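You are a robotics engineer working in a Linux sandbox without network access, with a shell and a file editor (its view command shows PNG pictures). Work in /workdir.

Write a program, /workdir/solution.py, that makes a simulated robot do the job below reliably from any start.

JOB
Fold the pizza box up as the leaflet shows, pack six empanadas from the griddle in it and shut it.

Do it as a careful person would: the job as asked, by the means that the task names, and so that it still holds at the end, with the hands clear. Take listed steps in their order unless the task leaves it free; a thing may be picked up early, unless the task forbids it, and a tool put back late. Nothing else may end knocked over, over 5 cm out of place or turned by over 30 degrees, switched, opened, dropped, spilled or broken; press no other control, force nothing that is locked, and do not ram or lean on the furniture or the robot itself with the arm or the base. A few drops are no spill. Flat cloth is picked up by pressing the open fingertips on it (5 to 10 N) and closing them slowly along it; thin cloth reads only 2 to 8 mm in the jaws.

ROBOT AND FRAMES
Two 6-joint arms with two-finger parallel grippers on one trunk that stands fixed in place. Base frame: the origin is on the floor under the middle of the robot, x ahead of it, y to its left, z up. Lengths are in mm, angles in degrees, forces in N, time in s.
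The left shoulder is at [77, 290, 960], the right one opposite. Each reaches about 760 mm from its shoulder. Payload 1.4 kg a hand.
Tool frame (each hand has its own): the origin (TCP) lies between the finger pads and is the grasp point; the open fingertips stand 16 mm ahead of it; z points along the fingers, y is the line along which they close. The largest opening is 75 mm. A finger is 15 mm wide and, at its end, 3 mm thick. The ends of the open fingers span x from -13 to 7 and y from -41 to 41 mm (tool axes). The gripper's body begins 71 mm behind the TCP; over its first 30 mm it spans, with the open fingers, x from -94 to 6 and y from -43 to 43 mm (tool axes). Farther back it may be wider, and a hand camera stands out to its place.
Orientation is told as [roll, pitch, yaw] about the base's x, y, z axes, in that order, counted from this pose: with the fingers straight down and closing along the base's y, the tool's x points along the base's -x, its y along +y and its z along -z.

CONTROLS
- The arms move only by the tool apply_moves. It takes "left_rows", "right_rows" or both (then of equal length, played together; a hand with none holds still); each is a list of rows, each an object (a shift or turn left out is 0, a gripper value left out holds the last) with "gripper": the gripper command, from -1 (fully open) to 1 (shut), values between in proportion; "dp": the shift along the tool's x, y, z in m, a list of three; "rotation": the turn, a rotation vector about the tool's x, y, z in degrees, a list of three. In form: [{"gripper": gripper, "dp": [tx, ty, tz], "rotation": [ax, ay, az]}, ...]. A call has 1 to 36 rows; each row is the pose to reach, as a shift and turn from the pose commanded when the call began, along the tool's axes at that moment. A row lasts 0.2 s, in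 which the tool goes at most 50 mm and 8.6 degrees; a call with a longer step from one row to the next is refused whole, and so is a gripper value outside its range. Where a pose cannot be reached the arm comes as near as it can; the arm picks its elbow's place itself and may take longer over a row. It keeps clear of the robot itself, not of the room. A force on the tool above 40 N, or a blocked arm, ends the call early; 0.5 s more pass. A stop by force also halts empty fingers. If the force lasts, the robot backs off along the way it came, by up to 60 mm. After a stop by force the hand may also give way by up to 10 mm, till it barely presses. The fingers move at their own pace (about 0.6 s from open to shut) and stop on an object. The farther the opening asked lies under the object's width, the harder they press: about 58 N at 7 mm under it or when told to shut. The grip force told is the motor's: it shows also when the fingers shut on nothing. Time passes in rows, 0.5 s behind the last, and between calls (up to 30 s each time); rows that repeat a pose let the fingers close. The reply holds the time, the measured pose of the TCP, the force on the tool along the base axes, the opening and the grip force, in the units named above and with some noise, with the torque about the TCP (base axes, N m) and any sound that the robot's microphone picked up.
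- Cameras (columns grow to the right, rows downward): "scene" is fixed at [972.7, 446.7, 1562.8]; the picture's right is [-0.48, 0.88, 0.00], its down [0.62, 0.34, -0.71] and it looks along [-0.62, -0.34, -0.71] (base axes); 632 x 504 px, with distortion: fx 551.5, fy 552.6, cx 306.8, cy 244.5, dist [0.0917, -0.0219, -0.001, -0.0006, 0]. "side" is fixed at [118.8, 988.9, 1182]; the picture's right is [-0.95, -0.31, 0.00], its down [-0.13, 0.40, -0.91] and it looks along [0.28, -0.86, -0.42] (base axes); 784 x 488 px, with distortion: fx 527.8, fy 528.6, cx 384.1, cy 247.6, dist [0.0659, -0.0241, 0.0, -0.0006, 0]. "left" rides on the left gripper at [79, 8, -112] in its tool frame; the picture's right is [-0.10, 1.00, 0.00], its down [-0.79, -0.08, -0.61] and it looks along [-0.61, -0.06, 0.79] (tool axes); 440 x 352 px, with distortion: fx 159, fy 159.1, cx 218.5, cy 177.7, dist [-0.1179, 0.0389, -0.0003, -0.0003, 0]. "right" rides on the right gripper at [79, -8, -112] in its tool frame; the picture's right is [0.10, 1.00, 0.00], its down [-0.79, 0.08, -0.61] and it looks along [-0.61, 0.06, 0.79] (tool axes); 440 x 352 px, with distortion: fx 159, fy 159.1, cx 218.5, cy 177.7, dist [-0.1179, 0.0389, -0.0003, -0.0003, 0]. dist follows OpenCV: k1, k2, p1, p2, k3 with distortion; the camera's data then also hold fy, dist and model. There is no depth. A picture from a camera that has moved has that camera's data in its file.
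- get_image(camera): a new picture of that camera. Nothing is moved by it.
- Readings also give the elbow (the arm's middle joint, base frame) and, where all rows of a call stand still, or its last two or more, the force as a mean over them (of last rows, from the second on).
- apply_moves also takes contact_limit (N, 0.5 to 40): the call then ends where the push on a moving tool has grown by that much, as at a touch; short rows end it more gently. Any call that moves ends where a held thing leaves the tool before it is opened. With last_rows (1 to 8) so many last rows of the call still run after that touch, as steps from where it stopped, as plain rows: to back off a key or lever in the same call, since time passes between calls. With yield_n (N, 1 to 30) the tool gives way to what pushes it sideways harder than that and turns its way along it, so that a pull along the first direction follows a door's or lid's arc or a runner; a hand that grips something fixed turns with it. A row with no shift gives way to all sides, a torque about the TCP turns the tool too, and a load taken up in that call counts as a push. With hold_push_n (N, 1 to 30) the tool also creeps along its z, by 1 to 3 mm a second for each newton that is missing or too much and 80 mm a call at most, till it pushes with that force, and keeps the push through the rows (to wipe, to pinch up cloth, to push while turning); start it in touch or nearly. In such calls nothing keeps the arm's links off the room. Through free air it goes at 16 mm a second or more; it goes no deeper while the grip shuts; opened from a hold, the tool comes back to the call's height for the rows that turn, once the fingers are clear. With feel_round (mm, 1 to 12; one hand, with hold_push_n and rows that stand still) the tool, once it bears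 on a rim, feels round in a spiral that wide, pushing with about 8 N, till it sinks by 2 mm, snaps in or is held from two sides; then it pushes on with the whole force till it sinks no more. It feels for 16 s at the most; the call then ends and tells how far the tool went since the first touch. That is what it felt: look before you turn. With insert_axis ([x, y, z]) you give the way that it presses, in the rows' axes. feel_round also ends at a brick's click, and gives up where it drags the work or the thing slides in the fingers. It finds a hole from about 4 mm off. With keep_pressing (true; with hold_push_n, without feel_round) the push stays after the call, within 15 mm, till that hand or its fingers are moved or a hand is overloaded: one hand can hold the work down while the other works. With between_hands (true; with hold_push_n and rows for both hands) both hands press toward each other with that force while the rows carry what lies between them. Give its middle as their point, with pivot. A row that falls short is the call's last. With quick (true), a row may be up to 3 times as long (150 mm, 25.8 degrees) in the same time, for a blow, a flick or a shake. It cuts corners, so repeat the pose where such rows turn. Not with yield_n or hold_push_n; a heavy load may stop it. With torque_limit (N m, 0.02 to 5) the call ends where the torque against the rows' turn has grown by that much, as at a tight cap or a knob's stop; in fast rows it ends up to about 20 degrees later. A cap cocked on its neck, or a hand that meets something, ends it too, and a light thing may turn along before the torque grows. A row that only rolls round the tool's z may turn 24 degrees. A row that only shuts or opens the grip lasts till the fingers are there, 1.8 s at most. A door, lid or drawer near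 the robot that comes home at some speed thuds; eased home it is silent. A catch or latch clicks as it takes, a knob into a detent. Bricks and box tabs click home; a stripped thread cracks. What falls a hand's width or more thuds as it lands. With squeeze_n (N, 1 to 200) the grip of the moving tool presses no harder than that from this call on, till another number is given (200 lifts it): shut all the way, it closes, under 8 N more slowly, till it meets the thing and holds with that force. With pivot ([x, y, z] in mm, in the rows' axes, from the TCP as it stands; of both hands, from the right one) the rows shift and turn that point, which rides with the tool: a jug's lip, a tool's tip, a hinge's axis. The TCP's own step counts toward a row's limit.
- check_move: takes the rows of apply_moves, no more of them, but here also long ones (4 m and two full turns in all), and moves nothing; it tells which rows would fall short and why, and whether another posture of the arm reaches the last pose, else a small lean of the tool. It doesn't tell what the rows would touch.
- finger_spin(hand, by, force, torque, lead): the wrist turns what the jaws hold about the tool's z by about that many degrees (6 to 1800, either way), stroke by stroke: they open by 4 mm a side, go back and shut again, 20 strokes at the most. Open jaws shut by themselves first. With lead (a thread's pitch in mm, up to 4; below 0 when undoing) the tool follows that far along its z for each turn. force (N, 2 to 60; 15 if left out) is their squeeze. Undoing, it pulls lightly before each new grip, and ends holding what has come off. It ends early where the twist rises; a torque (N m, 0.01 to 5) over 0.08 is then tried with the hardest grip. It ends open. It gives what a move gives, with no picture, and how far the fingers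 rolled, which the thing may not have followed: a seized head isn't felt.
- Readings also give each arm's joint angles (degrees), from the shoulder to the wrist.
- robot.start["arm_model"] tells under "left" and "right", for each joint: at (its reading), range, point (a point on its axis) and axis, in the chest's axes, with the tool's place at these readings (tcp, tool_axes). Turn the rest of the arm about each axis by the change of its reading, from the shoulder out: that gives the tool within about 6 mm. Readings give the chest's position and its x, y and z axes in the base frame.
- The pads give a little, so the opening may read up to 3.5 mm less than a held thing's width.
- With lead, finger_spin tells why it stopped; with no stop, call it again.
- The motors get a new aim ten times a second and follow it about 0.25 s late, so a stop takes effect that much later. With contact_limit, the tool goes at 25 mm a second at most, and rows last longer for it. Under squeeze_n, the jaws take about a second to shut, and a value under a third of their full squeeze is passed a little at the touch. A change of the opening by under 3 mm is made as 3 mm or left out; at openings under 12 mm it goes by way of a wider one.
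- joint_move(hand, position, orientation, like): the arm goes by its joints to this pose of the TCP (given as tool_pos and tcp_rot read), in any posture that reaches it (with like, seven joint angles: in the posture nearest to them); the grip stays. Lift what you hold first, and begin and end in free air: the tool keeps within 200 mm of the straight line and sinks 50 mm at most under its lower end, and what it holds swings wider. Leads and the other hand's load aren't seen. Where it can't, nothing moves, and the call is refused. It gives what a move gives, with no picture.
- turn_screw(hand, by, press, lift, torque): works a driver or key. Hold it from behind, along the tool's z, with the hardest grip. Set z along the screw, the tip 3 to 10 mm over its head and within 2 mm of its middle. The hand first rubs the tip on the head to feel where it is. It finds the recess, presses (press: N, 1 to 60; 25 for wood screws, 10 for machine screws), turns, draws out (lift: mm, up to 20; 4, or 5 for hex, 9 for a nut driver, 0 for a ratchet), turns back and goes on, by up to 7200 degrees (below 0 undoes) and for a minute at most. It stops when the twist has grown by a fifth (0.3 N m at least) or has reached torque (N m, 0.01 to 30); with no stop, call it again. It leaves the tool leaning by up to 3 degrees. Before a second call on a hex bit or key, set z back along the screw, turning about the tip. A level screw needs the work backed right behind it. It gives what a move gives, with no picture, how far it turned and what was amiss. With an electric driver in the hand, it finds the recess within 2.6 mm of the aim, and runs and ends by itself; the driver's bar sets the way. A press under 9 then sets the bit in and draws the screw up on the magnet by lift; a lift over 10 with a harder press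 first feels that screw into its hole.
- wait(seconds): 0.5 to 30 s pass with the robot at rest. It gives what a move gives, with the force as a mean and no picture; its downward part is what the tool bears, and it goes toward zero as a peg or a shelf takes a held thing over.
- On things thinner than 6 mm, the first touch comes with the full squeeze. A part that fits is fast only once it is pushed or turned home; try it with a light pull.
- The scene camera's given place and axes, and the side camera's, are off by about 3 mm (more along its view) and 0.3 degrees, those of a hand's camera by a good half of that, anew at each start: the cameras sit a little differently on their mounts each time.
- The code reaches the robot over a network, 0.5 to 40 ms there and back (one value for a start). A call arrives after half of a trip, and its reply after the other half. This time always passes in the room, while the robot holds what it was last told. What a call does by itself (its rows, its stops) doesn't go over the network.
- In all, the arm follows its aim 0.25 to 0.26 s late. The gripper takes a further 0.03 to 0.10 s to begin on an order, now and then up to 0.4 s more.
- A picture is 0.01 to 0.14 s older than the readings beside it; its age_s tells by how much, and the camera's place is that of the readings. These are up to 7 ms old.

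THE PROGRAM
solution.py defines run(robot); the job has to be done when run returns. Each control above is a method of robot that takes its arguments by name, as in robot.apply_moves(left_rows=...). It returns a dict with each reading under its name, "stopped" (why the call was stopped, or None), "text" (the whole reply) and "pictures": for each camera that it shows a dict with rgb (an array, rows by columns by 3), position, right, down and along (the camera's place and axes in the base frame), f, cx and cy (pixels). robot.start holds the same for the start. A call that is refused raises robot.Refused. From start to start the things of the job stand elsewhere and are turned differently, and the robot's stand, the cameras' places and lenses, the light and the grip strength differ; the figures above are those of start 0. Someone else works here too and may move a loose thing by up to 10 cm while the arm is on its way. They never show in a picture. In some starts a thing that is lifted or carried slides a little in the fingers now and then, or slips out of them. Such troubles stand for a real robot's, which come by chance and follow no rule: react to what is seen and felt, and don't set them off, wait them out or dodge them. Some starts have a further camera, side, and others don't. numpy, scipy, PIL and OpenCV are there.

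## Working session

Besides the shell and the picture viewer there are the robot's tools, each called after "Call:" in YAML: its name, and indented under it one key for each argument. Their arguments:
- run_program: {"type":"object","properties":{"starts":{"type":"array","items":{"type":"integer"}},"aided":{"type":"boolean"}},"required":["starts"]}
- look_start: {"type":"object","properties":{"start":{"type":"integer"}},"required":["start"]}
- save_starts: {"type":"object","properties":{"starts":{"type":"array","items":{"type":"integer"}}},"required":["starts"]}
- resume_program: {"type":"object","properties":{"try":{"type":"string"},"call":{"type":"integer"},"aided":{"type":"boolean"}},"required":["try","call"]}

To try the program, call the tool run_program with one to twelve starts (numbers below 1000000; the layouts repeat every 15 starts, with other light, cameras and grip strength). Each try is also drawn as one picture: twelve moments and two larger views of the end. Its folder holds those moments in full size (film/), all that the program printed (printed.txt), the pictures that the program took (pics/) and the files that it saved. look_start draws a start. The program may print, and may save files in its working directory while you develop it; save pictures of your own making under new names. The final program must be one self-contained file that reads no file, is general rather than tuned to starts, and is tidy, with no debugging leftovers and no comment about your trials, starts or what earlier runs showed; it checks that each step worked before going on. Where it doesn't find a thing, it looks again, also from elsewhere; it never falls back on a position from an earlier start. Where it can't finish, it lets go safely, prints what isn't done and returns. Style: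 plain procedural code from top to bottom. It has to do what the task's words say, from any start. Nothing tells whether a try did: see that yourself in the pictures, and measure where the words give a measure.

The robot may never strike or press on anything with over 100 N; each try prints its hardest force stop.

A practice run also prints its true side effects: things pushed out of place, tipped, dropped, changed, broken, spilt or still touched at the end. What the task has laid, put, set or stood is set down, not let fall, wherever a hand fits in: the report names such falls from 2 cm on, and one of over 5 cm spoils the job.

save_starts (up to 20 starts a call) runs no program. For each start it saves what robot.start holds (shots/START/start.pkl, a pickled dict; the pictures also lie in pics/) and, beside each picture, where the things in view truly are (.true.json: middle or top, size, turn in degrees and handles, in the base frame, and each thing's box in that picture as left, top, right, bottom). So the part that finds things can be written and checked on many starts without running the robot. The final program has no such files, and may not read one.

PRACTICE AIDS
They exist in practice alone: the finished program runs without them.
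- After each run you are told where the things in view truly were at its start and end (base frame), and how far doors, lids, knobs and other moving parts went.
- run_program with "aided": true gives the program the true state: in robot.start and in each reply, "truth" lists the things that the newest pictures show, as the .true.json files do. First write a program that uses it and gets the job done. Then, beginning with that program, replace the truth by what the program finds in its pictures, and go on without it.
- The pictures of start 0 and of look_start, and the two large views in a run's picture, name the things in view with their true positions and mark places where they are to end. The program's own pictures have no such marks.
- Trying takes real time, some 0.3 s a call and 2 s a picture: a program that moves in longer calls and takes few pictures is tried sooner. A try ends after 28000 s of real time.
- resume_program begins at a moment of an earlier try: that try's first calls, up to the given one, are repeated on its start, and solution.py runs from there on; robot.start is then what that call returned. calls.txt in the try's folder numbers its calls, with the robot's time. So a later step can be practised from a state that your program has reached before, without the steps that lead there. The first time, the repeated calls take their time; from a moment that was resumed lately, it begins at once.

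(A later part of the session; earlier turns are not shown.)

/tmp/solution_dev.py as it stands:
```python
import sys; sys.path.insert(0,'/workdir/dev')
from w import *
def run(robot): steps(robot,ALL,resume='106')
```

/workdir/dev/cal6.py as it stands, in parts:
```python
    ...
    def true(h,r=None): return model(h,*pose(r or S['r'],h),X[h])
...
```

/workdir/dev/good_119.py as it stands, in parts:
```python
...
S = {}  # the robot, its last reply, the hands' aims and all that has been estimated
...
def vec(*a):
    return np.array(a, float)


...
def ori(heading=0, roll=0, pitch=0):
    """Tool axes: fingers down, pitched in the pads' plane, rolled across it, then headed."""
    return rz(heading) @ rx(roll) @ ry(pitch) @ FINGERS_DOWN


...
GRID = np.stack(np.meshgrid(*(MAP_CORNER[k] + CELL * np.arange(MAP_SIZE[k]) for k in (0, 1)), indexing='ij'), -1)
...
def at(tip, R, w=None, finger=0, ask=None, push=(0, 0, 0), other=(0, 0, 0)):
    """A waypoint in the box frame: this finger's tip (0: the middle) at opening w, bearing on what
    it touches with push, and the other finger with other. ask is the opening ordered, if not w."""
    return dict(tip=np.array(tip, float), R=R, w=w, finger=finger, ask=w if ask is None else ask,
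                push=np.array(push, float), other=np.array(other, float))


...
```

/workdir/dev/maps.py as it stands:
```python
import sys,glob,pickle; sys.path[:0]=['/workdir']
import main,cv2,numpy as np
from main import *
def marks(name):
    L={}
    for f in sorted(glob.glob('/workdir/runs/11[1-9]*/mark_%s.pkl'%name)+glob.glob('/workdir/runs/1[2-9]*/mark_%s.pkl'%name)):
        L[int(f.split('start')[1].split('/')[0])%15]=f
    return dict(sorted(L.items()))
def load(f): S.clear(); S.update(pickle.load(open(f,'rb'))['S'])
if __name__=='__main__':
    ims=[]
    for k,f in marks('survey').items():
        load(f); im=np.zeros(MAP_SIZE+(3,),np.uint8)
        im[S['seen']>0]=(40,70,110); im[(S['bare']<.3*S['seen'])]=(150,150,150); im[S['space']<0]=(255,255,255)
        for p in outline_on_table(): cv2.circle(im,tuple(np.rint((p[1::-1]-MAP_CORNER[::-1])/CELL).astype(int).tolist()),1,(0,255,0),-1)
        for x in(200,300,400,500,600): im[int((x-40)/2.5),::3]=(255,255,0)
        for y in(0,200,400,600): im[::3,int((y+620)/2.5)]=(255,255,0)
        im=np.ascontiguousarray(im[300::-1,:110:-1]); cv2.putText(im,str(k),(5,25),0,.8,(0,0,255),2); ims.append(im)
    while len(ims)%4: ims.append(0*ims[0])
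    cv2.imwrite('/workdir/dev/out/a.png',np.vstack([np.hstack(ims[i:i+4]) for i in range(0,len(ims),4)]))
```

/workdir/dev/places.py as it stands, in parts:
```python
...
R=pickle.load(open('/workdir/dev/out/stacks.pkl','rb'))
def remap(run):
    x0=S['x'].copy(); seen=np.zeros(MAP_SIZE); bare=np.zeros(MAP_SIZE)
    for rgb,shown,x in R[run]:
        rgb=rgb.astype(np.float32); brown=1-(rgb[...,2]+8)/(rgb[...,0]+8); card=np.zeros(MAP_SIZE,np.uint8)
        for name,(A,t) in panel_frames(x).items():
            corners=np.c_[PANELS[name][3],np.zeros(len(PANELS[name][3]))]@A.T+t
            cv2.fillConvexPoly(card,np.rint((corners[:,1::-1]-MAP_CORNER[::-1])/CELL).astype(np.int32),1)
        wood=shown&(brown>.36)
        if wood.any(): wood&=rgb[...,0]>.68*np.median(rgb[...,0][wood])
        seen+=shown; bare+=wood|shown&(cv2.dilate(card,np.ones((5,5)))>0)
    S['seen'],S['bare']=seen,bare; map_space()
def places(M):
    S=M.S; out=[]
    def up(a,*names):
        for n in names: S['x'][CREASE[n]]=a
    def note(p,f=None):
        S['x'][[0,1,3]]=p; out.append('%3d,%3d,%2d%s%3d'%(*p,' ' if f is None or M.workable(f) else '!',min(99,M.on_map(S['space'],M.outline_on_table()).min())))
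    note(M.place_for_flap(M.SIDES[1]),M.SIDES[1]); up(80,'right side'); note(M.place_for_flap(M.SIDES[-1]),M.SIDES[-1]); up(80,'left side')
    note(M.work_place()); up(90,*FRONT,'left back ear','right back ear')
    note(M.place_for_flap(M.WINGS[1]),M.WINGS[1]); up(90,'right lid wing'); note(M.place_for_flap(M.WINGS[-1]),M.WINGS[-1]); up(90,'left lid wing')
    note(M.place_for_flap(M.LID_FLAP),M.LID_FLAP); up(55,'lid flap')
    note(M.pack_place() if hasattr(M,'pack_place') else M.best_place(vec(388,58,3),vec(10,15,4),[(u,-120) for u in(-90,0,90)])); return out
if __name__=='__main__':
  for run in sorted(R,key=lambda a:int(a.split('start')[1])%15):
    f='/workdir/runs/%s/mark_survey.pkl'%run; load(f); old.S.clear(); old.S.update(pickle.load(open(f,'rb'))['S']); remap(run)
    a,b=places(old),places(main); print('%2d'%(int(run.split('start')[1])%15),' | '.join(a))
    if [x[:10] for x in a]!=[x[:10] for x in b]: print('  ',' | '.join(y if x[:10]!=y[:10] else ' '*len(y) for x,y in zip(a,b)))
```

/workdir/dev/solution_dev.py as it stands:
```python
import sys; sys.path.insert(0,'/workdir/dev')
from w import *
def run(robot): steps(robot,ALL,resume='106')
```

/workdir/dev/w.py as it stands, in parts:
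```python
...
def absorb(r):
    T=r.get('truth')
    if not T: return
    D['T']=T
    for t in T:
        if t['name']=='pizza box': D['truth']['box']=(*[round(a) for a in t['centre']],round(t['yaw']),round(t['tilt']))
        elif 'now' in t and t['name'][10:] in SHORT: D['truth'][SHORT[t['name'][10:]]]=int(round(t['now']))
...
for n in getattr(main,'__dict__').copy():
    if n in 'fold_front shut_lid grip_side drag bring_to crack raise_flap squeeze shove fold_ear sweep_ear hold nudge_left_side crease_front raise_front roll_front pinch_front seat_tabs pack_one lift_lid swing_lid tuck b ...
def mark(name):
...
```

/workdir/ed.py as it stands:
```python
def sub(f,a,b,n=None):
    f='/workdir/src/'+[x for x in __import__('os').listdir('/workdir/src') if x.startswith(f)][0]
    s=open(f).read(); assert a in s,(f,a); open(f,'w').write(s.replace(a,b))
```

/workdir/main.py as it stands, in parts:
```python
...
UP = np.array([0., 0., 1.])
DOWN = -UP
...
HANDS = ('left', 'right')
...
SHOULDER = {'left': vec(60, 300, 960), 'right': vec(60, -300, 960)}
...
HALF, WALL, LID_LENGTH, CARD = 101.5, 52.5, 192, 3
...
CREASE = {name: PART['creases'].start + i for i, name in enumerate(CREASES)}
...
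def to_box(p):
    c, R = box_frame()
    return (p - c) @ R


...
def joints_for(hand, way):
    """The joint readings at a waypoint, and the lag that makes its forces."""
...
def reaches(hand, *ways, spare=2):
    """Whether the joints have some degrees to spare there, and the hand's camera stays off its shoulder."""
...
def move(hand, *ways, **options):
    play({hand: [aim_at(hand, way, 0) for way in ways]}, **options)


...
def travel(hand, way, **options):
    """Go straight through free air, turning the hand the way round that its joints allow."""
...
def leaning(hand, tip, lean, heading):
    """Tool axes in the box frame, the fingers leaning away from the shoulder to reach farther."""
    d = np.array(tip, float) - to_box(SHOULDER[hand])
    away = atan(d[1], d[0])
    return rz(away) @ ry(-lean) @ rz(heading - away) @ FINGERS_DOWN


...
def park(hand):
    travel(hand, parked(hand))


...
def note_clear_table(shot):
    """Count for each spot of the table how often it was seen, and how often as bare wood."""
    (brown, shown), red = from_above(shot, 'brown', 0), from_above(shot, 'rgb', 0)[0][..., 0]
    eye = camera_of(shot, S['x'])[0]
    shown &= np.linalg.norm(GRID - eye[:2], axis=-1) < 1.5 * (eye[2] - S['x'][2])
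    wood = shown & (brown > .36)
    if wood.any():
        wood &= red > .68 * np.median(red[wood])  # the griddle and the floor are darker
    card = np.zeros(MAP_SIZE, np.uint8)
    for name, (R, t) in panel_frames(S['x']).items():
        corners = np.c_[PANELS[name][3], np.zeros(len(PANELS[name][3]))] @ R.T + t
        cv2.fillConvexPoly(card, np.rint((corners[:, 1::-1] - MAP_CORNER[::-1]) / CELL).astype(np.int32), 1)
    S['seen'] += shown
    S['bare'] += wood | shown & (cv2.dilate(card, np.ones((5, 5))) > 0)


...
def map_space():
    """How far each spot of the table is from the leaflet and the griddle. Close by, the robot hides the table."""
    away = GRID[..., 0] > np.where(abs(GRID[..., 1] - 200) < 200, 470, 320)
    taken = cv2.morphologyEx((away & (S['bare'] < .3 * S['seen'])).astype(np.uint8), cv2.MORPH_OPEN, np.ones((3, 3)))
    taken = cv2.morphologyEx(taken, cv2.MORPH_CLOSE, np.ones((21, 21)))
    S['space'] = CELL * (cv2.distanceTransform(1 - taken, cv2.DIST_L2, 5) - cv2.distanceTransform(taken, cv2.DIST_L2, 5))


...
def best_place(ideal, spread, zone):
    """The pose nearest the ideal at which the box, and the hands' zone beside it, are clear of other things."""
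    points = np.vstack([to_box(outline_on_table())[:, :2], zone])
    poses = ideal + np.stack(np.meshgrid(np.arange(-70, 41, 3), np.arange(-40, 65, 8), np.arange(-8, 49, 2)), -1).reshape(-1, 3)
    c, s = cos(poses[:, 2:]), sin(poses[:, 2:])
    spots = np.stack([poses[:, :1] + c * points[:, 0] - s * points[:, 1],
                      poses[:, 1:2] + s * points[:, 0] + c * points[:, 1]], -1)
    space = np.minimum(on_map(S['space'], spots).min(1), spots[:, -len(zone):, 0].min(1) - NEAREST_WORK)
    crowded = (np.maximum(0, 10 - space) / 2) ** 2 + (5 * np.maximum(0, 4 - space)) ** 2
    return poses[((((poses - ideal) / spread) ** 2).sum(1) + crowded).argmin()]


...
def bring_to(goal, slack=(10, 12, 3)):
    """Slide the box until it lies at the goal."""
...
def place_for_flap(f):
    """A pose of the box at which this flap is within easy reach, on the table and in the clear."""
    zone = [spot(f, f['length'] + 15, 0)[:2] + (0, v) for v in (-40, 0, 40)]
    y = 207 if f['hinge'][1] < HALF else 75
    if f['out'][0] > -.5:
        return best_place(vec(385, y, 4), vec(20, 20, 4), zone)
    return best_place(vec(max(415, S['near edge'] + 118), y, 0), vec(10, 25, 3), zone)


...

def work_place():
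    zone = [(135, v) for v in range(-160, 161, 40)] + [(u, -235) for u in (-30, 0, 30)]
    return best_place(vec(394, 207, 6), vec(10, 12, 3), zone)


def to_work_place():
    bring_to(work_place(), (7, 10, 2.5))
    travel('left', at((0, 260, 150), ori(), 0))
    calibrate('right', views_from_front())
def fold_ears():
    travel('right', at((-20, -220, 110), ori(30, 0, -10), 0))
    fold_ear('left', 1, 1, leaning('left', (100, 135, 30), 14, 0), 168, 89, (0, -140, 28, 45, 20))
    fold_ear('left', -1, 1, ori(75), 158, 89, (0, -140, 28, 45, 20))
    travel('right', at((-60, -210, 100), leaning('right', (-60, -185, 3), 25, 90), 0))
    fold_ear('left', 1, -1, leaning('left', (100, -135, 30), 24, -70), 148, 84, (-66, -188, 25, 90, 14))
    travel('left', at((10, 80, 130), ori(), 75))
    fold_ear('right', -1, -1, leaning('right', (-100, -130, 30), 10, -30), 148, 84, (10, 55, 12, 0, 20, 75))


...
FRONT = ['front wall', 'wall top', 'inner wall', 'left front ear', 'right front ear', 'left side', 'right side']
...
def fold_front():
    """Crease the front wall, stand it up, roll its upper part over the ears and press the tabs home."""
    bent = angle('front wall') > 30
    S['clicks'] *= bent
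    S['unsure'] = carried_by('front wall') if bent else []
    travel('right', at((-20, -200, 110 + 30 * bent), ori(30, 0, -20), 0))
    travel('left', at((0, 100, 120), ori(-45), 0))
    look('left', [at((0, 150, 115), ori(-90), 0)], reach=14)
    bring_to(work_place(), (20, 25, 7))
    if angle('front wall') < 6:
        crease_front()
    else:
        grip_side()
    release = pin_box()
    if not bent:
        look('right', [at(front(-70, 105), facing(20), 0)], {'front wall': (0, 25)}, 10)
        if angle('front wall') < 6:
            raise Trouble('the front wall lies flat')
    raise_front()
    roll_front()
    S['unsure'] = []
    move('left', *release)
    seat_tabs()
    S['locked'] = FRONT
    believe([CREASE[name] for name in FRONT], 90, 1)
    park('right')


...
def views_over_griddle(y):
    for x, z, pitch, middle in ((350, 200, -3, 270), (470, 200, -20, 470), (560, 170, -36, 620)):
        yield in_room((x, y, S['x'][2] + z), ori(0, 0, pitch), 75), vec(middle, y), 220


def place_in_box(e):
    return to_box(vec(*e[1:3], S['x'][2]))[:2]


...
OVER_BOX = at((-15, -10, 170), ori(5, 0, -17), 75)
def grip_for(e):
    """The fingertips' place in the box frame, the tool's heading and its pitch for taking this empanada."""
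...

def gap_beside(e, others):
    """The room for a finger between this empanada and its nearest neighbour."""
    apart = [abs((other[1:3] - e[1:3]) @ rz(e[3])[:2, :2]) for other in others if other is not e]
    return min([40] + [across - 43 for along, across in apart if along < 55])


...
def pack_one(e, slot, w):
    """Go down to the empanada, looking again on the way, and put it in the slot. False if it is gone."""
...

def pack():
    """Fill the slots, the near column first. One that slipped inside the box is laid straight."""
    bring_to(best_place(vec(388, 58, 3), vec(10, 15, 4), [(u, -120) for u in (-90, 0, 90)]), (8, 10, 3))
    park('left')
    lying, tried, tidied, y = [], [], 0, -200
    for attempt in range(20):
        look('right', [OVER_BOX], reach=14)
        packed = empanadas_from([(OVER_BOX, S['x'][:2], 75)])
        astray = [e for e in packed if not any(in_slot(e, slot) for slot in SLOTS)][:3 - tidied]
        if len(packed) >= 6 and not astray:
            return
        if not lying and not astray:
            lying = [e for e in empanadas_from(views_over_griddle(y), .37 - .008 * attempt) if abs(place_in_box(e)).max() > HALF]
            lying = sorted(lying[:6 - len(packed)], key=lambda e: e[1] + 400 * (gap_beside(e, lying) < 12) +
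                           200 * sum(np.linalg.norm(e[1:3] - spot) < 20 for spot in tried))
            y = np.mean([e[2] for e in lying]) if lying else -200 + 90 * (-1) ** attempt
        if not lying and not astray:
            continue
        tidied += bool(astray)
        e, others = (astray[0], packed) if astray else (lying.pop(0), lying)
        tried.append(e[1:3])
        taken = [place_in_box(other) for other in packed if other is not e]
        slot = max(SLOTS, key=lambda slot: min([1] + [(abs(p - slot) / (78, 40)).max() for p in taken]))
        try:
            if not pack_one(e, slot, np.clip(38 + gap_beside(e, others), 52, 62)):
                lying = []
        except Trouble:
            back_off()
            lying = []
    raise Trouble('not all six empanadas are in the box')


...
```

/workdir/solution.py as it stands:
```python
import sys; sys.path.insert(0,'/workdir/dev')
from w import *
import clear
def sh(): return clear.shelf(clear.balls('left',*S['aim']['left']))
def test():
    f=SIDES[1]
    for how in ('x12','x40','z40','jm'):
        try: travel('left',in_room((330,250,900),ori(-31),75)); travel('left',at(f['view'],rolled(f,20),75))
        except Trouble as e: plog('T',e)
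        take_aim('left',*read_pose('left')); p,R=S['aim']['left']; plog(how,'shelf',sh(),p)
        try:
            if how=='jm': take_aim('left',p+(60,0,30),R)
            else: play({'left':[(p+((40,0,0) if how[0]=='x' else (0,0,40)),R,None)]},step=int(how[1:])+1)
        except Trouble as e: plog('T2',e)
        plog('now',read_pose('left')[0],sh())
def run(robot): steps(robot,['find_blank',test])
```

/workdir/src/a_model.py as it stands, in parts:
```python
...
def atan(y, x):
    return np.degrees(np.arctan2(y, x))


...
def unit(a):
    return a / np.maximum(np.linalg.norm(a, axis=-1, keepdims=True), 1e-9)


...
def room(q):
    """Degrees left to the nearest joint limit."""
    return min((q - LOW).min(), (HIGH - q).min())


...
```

View /workdir/dev/out/a.png

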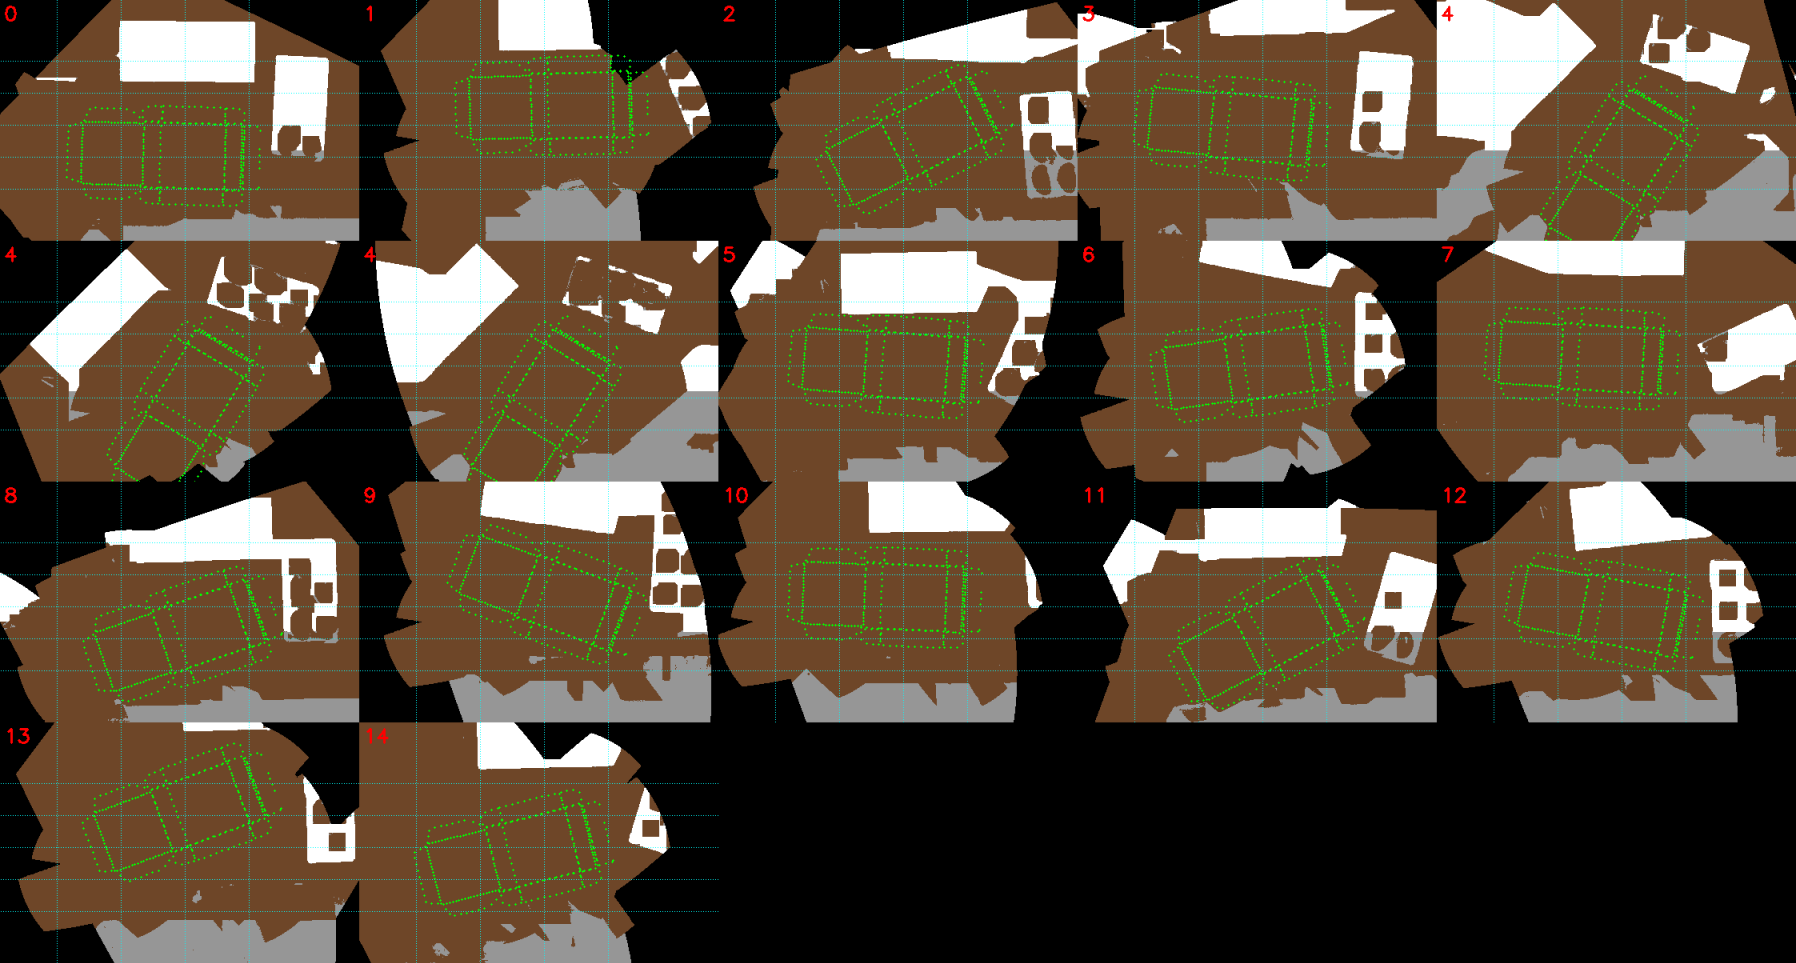

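```bash
cd /workdir; cat > /tmp/e.py <<'E'
from ed import sub
sub('d_',"        wood &= red > .68 * np.median(red[wood])  # the griddle and the floor are darker","        wood &= (red > .68 * np.median(red[wood])) | (brown > np.median(brown[wood]) - .1)  # the griddle is darker and greyer")
sub('d_',"np.ones((21, 21))","np.ones((27, 27))")
sub('e_',"np.arange(-40, 65, 8)","np.arange(-104, 65, 8)")
sub('e_','''    if f['out'][0] > -.5:
        return best_place(vec(385, y, 4), vec(20, 20, 4), zone)
''','''    if f['out'][0] > -.5:
        return best_place(vec(385, y, 4), vec(20, 20, 4), zone + [zone[1] + (-5, 85)])
''')
sub('f_','''def work_place():
    zone = [(135, v) for v in range(-160, 161, 40)] + [(u, -235) for u in (-30, 0, 30)]
    return best_place(vec(394, 207, 6), vec(10, 12, 3), zone)


def to_work_place():
    bring_to(work_place(), (7, 10, 2.5))
''','''def work_place(end):
    """A pose at which both hands can work on the box's back end (1) or front end (-1)."""
    zone = [(135, v) for v in range(-160, 161, 40)] + ([(-135, 165)] if end > 0 else [(u, -235) for u in (-30, 0, 30)])
    return best_place(vec(394, 207, 6), vec(10, 12, 3), zone)


def to_work_place():
    bring_to(work_place(1), (7, 10, 2.5))
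''')
sub('f_','''    travel('right', at((-60, -210, 100), leaning('right', (-60, -185, 3), 25, 90), 0))
''','''    if abs(work_place(-1) - work_place(1))[1] > 25:
        park('right')
        bring_to(work_place(-1), (7, 10, 2.5))
        travel('left', at((0, 100, 130), ori(), 0))
        travel('right', at((-20, -220, 110), ori(30, 0, -10), 0))
    travel('right', at((-60, -210, 100), leaning('right', (-60, -185, 3), 25, 90), 0))
''')
sub('f_',"bring_to(work_place(), (20, 25, 7))","bring_to(work_place(-1), (20, 25, 7))")
sub('h_','''def pack():
''','''def pack_place():
    return best_place(vec(388, 58, 3), vec(10, 15, 4), [(u, -120) for u in (-90, 0, 90)] + [(10, 515)])


def pack():
''')
sub('h_',"bring_to(best_place(vec(388, 58, 3), vec(10, 15, 4), [(u, -120) for u in (-90, 0, 90)]), (8, 10, 3))","bring_to(pack_place(), (8, 10, 3))")
s=open('dev/places.py').read()
s=s.replace("wood&=rgb[...,0]>.68*np.median(rgb[...,0][wood])","wood&=(rgb[...,0]>.68*np.median(rgb[...,0][wood]))|(brown>np.median(brown[wood])-.1)")
s=s.replace("    note(M.work_place());","    for e in(1,-1): note(M.work_place(*[e][:M is main]))\n    pass;")
open('dev/places.py','w').write(s)
E
PYTHONPATH=/workdir python3 /tmp/e.py; ./build; time python3 dev/places.py | grep -B1 '^   '
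```

```text
 0 360,207, 4  15 | 411,223, 2  10 | 384,207, 2  29 | 384,207, 2  29 | 384, 75, 4  27 | 414, 75, 0  19 | 384, 75, 4  41 | 387, 58, 3  25
                  | 402,207, 2  12 |                |                |                |                |                |               
--
 4 357,199, 8  10 | 366,167, 8!  7 | 375,199,12   8 | 375,199,12   8 | 384, 75, 4  14 | 411, 43, 2  10 | 384, 75, 4  29 | 387, 58, 3  34
   351,143,10   8 | 414,247,44   7 | 375,119, 8   3 | 369,183,22  10 | 378, 67, 6  29 |                | 369, 75, 6  36 | 384, 58, 9  37
 4 354,207, 8  10 | 363,175, 8!  7 | 372,207,12  10 | 372,207,12  10 | 381, 75, 4  10 | 408, 67, 4   8 | 384, 75, 4  27 | 387, 58, 3  29
   351,127, 8   8 | 414,231,44   8 | 378,103, 8   7 | 369,167,22  10 | 372, 67, 6  29 | 411, 51, 4  10 | 372, 83, 6  22 | 384, 66, 5  34
 4 357,207, 8  10 | 366,167, 8!  7 | 375,199,12  12 | 375,199,12  12 | 384, 75, 4  17 | 411, 51, 2   8 | 384, 75, 4  30 | 387, 58, 3  35
   342,159,10   8 | 408,127,16   3 | 393,127,14   7 | 375,175,20   8 | 384, 67, 6  27 |                |                | 384, 50, 5  43
--
 8 366,207, 6  17 | 414,207, 0  15 | 387,207, 6  37 | 387,207, 6  37 | 384, 75, 4  30 | 414, 75, 0  27 | 384, 75, 4  57 | 387, 58, 3  55
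   363,207, 4  22 |                |                |                |                |                |                |               
--
11 378,207, 4  16 | 414,191, 2  10 | 393,207, 6  13 | 393,207, 6  13 | 384, 75, 4  42 | 414, 75, 0  37 | 384, 75, 4  67 | 387, 58, 3  65
                  | 408,199, 2   8 |                |                |                |                |                |               
real	0m47.132s
user	0m35.053s
sys	0m11.620s
```

```bash
cd /workdir; cat > /tmp/e.py <<'E'
from ed import sub
sub('d_','''    if wood.any():
        wood &= (red > .68 * np.median(red[wood])) | (brown > np.median(brown[wood]) - .1)  # the griddle is darker and greyer
''','''    if wood.any():  # the griddle is darker; so is the floor close by, but that is as brown as the table
        wood &= (red > .68 * np.median(red[wood])) | (brown > np.median(brown[wood]) - .1) & (GRID[..., 0] < 470)
''')
s=open('dev/places.py').read()
s=s.replace("np.median(brown[wood])-.1)","np.median(brown[wood])-.1)&(GRID[...,0]<470)").replace("for run in sorted(R,key","for run in sorted([r for r in R if sys.argv[1:]==[] or int(r.split('start')[1])%15 in map(int,sys.argv[1:])],key")
s=s.replace("    a,b=places(old)","    IM.append(np.dstack([(S['space']<0)*255]*3).astype(np.uint8)[300::-1,:110:-1]); cv2.imwrite('/workdir/dev/out/a.png',np.hstack(IM))\n    a,b=places(old)").replace("def remap","IM=[]\ndef remap")
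open('dev/places.py','w').write(s)
E
PYTHONPATH=/workdir python3 /tmp/e.py; ./build; python3 dev/places.py 4 | grep  '^   '; for s in 4 19 34; do ./dry 121_start$s survey fold_sides to_work_place fold_ears fold_front fold_lid_flaps "bring_to(pack_place(),(8,10,3))" shut_lid 2>&1 | cut -c1-170 | awk '/calls/ || !s[$2 $3]++'; done
```

```text
   351,143,10   8 | 411,255,44   5 | 372,111, 6   3 | 369,183,22  10 | 378, 67, 6  29 | 405, 51, 2  12 | 369, 75, 6  36 | 384, 58, 9  29
   351,127, 8   8 | 411,239,44   3 | 372,103, 6   5 | 369,167,22  10 | 372, 67, 6  29 | 411, 51, 4  10 | 372, 83, 6  22 | 384, 66, 5  34
   342,159,10   8 | 420,255,38   5 | 378,111, 8  10 | 363,175,18   8 | 384, 67, 6  27 |                |                | 384, 50, 5  32
fold_sides calls 67, 156 s, pictures 22 box [420. 255.  38.]
to_work_place calls 83, 197 s, pictures 34 box [378. 111.   8.]
fold_ears calls 130, 315 s, pictures 44 box [363. 175.  18.]
fold_front calls 177, 406 s, pictures 47 box [363. 175.  18.]
fold_lid_flaps calls 276, 638 s, pictures 81 box [384.  75.   4.]
bring_to(pack_place(),(8,10,3)) calls 281, 650 s, pictures 83 box [384.  50.   5.]
shut_lid calls 315, 758 s, pictures 86 box [384.  50.   5.]
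fold_front:1368/crease_front:1252/nudge_left_side:1234 shelf 12 [array([217., 182., 791.]), array([390.,  38., 758.])]
fold_front:1368/crease_front:1252/nudge_left_side:1234 gap 23 [array([-102.,   52.,   51.]), array([ -17., -138.,   16.])]
fold_front:1380/seat_tabs:1339 gap 25 [array([ 86., -98.,  68.]), array([ -36., -105.,   18.])]
fold_lid_flaps:1394/fold_flap:1095/crack:987 leaflet left 6 [491. 467. 805.]
fold_sides calls 67, 158 s, pictures 22 box [411. 255.  44.]
to_work_place calls 83, 199 s, pictures 34 box [372. 111.   6.]
fold_ears calls 130, 317 s, pictures 44 box [369. 183.  22.]
fold_front calls 177, 409 s, pictures 47 box [369. 183.  22.]
fold_lid_flaps calls 276, 641 s, pictures 81 box [369.  75.   6.]
bring_to(pack_place(),(8,10,3)) calls 281, 653 s, pictures 83 box [384.  58.   9.]
shut_lid calls 315, 762 s, pictures 86 box [384.  58.   9.]
fold_front:1368/crease_front:1252/nudge_left_side:1234 gap 19 [array([-100.,   50.,   51.]), array([ -18., -138.,    6.])]
fold_lid_flaps:1394/fold_flap:1095/crack:987 leaflet left 11 [485. 467. 805.]
shut_lid:1727/lift_lid:1630 shelf 12 [array([305., 445., 808.]), array([397., -59., 776.])]
fold_sides calls 67, 158 s, pictures 22 box [411. 239.  44.]
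to_work_place calls 83, 199 s, pictures 34 box [372. 103.   6.]
fold_ears calls 130, 318 s, pictures 44 box [369. 167.  22.]
fold_front calls 177, 410 s, pictures 47 box [369. 167.  22.]
fold_lid_flaps calls 276, 641 s, pictures 81 box [372.  83.   6.]
bring_to(pack_place(),(8,10,3)) calls 281, 654 s, pictures 83 box [384.  66.   5.]
shut_lid calls 315, 763 s, pictures 86 box [384.  66.   5.]
fold_front:1368/crease_front:1252/nudge_left_side:1234 gap 22 [array([-99.,  59.,  54.]), array([ -19., -135.,   13.])]
fold_lid_flaps:1394/fold_flap:1095/crack:987 leaflet left 15 [476. 469. 802.]
```

```bash
cd /workdir; cat > /tmp/t.py <<'E'
import sys,json; sys.path[:0]=['/workdir','/workdir/dev']
from maps import *
np.set_printoptions(precision=0,suppress=True,linewidth=200)
for k,f in marks('survey').items():
    load(f); S['x'][[0,1,3]]=(388,58,3); E={}
    for j in glob.glob('/workdir/shots/%d/pics/*.true.json'%k):
        for t in json.load(open(j))['things']:
            if t['name']=='empanada': E[tuple(t['centre'][:2])]=t['yaw']
    out=[]
    for (x,y),a in sorted(E.items()):
        P,h,p=grip_for(vec(1,x,y,a)); R=ori(h,0,p); out.append('%d,%d p%d:%d'%(x,y,p,min(room(joints_for('right',at(P+z*UP,R))[0]) for z in(0,66))))
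    print(k,' | '.join(out))
load(marks('survey')[4]); S['x'][[0,1,3]]=(388,58,3)
for x,y in((615,78),(657,-44),(689,54),(650,0)):
    P=to_box(vec(x,y,768)); o=[]
    for h in HANDS:
        d=vec(x,y)-SHOULDER[h][:2]; az=atan(d[1],d[0])-3
        o.append([int(min(room(joints_for(h,at(P+z*UP,ori(az,0,p)))[0]) for z in(0,45))) for p in(-20,-25,-30,-35,-40,-45)])
    print(x,y,o)
E
python3 /tmp/t.py
```

```text
0 352,-185 p-30:31 | 356,-107 p-30:42 | 454,-190 p-30:53 | 459,-112 p-30:65 | 557,-196 p-30:62 | 562,-118 p-30:52
1 384,-292 p-30:32 | 415,-364 p-30:45 | 479,-252 p-30:58 | 510,-324 p-30:66 | 574,-211 p-30:58 | 605,-283 p-30:44
2 242,-224 p15:35 | 249,-301 p15:35 | 345,-214 p-30:25 | 351,-292 p-30:23 | 447,-205 p-30:50 | 454,-283 p-30:48
3 362,-189 p-30:33 | 369,-112 p-30:44 | 464,-199 p-30:54 | 472,-122 p-30:66 | 567,-209 p-30:59 | 574,-132 p-30:49
4 551,-117 p-30:38 | 583,-19 p-33:9 | 615,78 p-30:-11 | 625,-141 p15:-5 | 657,-44 p-30:-11 | 689,54 p-30:-11
5 320,-191 p-22:34 | 352,-120 p-30:48 | 413,-234 p-30:45 | 446,-163 p-30:59 | 507,-276 p-30:66 | 539,-205 p-30:54
6 358,-203 p-30:29 | 359,-125 p-30:37 | 460,-205 p-30:52 | 462,-127 p-30:62 | 563,-207 p-30:62 | 565,-129 p-30:54
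7 375,-134 p-30:18 | 418,-228 p-30:28 | 445,-101 p-30:26 | 461,-321 p-30:54 | 489,-195 p-30:38 | 532,-288 p-30:37
8 344,-145 p-30:31 | 346,-223 p-30:24 | 447,-142 p-30:56 | 449,-220 p-30:48 | 550,-139 p-30:61 | 552,-217 p-30:67
9 428,-252 p-30:40 | 432,-174 p-30:48 | 531,-257 p-30:69 | 535,-180 p-30:71 | 634,-263 p-30:38 | 638,-185 p-30:26
10 448,-228 p-30:48 | 453,-306 p-30:48 | 551,-221 p-30:66 | 556,-299 p-30:66 | 654,-215 p-30:18 | 659,-293 p-30:18
11 288,-244 p-6:33 | 310,-169 p-14:38 | 386,-273 p-30:32 | 409,-199 p-30:41 | 485,-303 p-30:55 | 507,-228 p-30:67
12 279,-112 p2:40 | 280,-190 p2:43 | 382,-110 p-30:48 | 383,-188 p-30:36 | 485,-109 p-30:67 | 486,-187 p-30:63
13 400,-210 p-30:37 | 402,-288 p-30:34 | 503,-207 p-30:65 | 505,-285 p-30:62 | 606,-205 p-30:45 | 608,-283 p-30:48
14 428,-188 p-30:52 | 451,-114 p-30:65 | 526,-219 p-30:67 | 549,-144 p-30:53 | 624,-249 p-30:34 | 647,-175 p-33:21
615 78 [[-11, 0, 23, 37, 48, 56], [-11, -11, -11, -11, -11, 11]]
657 -44 [[-11, -11, -11, -11, -11, -11], [-11, -11, -11, -11, 12, 29]]
689 54 [[-11, -11, -11, -11, -11, 13], [-11, -11, -11, -11, -11, -11]]
650 0 [[-11, -11, -11, -11, 4, 24], [-11, -11, -11, -11, -11, 20]]
```

```bash
cd /workdir; cat > /tmp/e.py <<'E'
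from ed import sub
sub('h_','''def gap_beside(e, others):''','''def within_reach(e):
    P, heading, pitch = grip_for(e)
    return reaches('right', at(P, ori(heading, 0, pitch)), spare=12)


def draw_nearer(e, spots):
    """Lay the shut fingers lightly on the empanada's far side and draw it toward the nearest of these free spots."""
    shoulder = SHOULDER['right'][:2]
    goal = min(spots or [e[1:3] + 50 * unit(shoulder - e[1:3])], key=lambda spot: np.linalg.norm(spot - shoulder))
    pull = unit(goal - e[1:3])

    def raking(s, z, force=0):
        P = to_box(vec(*(e[1:3] + (s - 14) * pull), S['x'][2] + z))
        d = P - to_box(SHOULDER['right'])
        ways = [at(P, leaning('right', P, lean, atan(d[1], d[0]) - 90), 0, push=force * DOWN) for lean in range(40, 61, 2)]
        return next((way for way in ways if reaches('right', way, spare=15)), ways[-1])

    way = np.linspace(0, min(130, np.linalg.norm(goal - e[1:3])), 6)
    travel('right', raking(0, 110), squeeze_n=200)
    move('right', raking(0, 50), raking(0, 36), raking(0, 30), raking(0, 27), raking(0, 26, 2), step=20)
    move('right', *[raking(s, 26, 2) for s in way], raking(way[-1] - 5, 45), raking(way[-1], 110), step=10)


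def gap_beside(e, others):''')
sub('h_','''    for attempt in range(20):''','''    for attempt in range(30):''')
sub('h_',".37 - .008 * attempt",".37 - .006 * attempt")
sub('h_','''                           200 * sum(np.linalg.norm(e[1:3] - spot) < 20 for spot in tried))''',
'''                           200 * sum(np.linalg.norm(e[1:3] - spot) < 20 for spot in tried) + 2000 * (not within_reach(e)))''')
sub('h_','''        tried.append(e[1:3])
        taken''','''        taken''')
sub('h_','''        try:
            if not pack_one(e, slot, np.clip(38 + gap_beside(e, others), 52, 62)):
                lying = []
''','''        try:
            if not astray and not within_reach(e):
                draw_nearer(e, [spot for spot in tried if abs(place_in_box(vec(0, *spot))).max() > HALF])
                lying = []
                continue
            tried.append(e[1:3])
            if not pack_one(e, slot, np.clip(38 + gap_beside(e, others), 52, 62)):
                lying = []
''')
s=open('dev/w.py').read()
s=s.replace("pack_one lift_lid","pack_one draw_nearer lift_lid")
s=s.replace("        if t['name']=='pizza box':","        if t['name']=='empanada' and D.get('emps'): D['truth']['e']=tuple(sorted((round(a['centre'][0]/4)*4,round(a['centre'][1]/4)*4,round(a['yaw']/5)*5) for a in T if a['name']=='empanada' and a['centre'][0]>500))\n        if t['name']=='pizza box':")
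open('dev/w.py','w').write(s)
E
PYTHONPATH=/workdir python3 /tmp/e.py; ./build; cat > /tmp/t.py <<'E'
S['x'][[0,1,3]]=(384,58,6)
for n in FRONT+['left back ear','right back ear','left lid wing','right lid wing']: S['x'][CREASE[n]]=90
park('left')
for e in((583,-19,69),(615,78,77),(625,-141,67),(657,-44,78),(689,54,70)):
    travel('right',OVER_BOX); travel('right',list(views_over_griddle(-80))[-1][0]); print(e,within_reach(vec(1,*e))); draw_nearer(vec(1,*e),[vec(551,-117)])
travel('right',OVER_BOX)
E
./dry 121_start4 survey "$(cat /tmp/t.py)" | cut -c1-150 | tail -12; cp dev/solution_dev.py solution.py; sed -i 's/^def run(robot).*/D["emps"]=1\ndef run(robot): steps(robot,ALL,resume="123")/' solution.py; cat solution.py
```

```text
(615, 78, 77) False
(625, -141, 67) False
(657, -44, 78) False
(689, 54, 70) False
S['x'][[0,1,3]]=(384,58,6)
for n in FRONT+['left back ear','right back ear','left lid wing','right lid wing']: S['x'][CREASE[n]]=90
park('left')
for e in((583,-19,69),(615,78,77),(625,-141,67),(657,-44,78),(689,54,70)):
    travel('right',OVER_BOX); travel('right',list(views_over_griddle(-80))[-1][0]); print(e,within_reach(vec(1,*e))); draw_nearer(vec(1,*e),[vec(551,-
travel('right',OVER_BOX) calls 27, 84 s, pictures 0 box [384.  58.   6.]
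draw_nearer:1511/raking:1507/<genexpr>:1507/reaches:563/joints_for:557 loaded room right -11 [25. 91. 14. 39. 87. 88.]
draw_nearer:1512/raking:1507/<genexpr>:1507/reaches:563/joints_for:557 loaded room right -11 [24. 91. 14. 39. 87. 88.]
import sys; sys.path.insert(0,'/workdir/dev')
from w import *
D["emps"]=1
def run(robot): steps(robot,ALL,resume="123")
```

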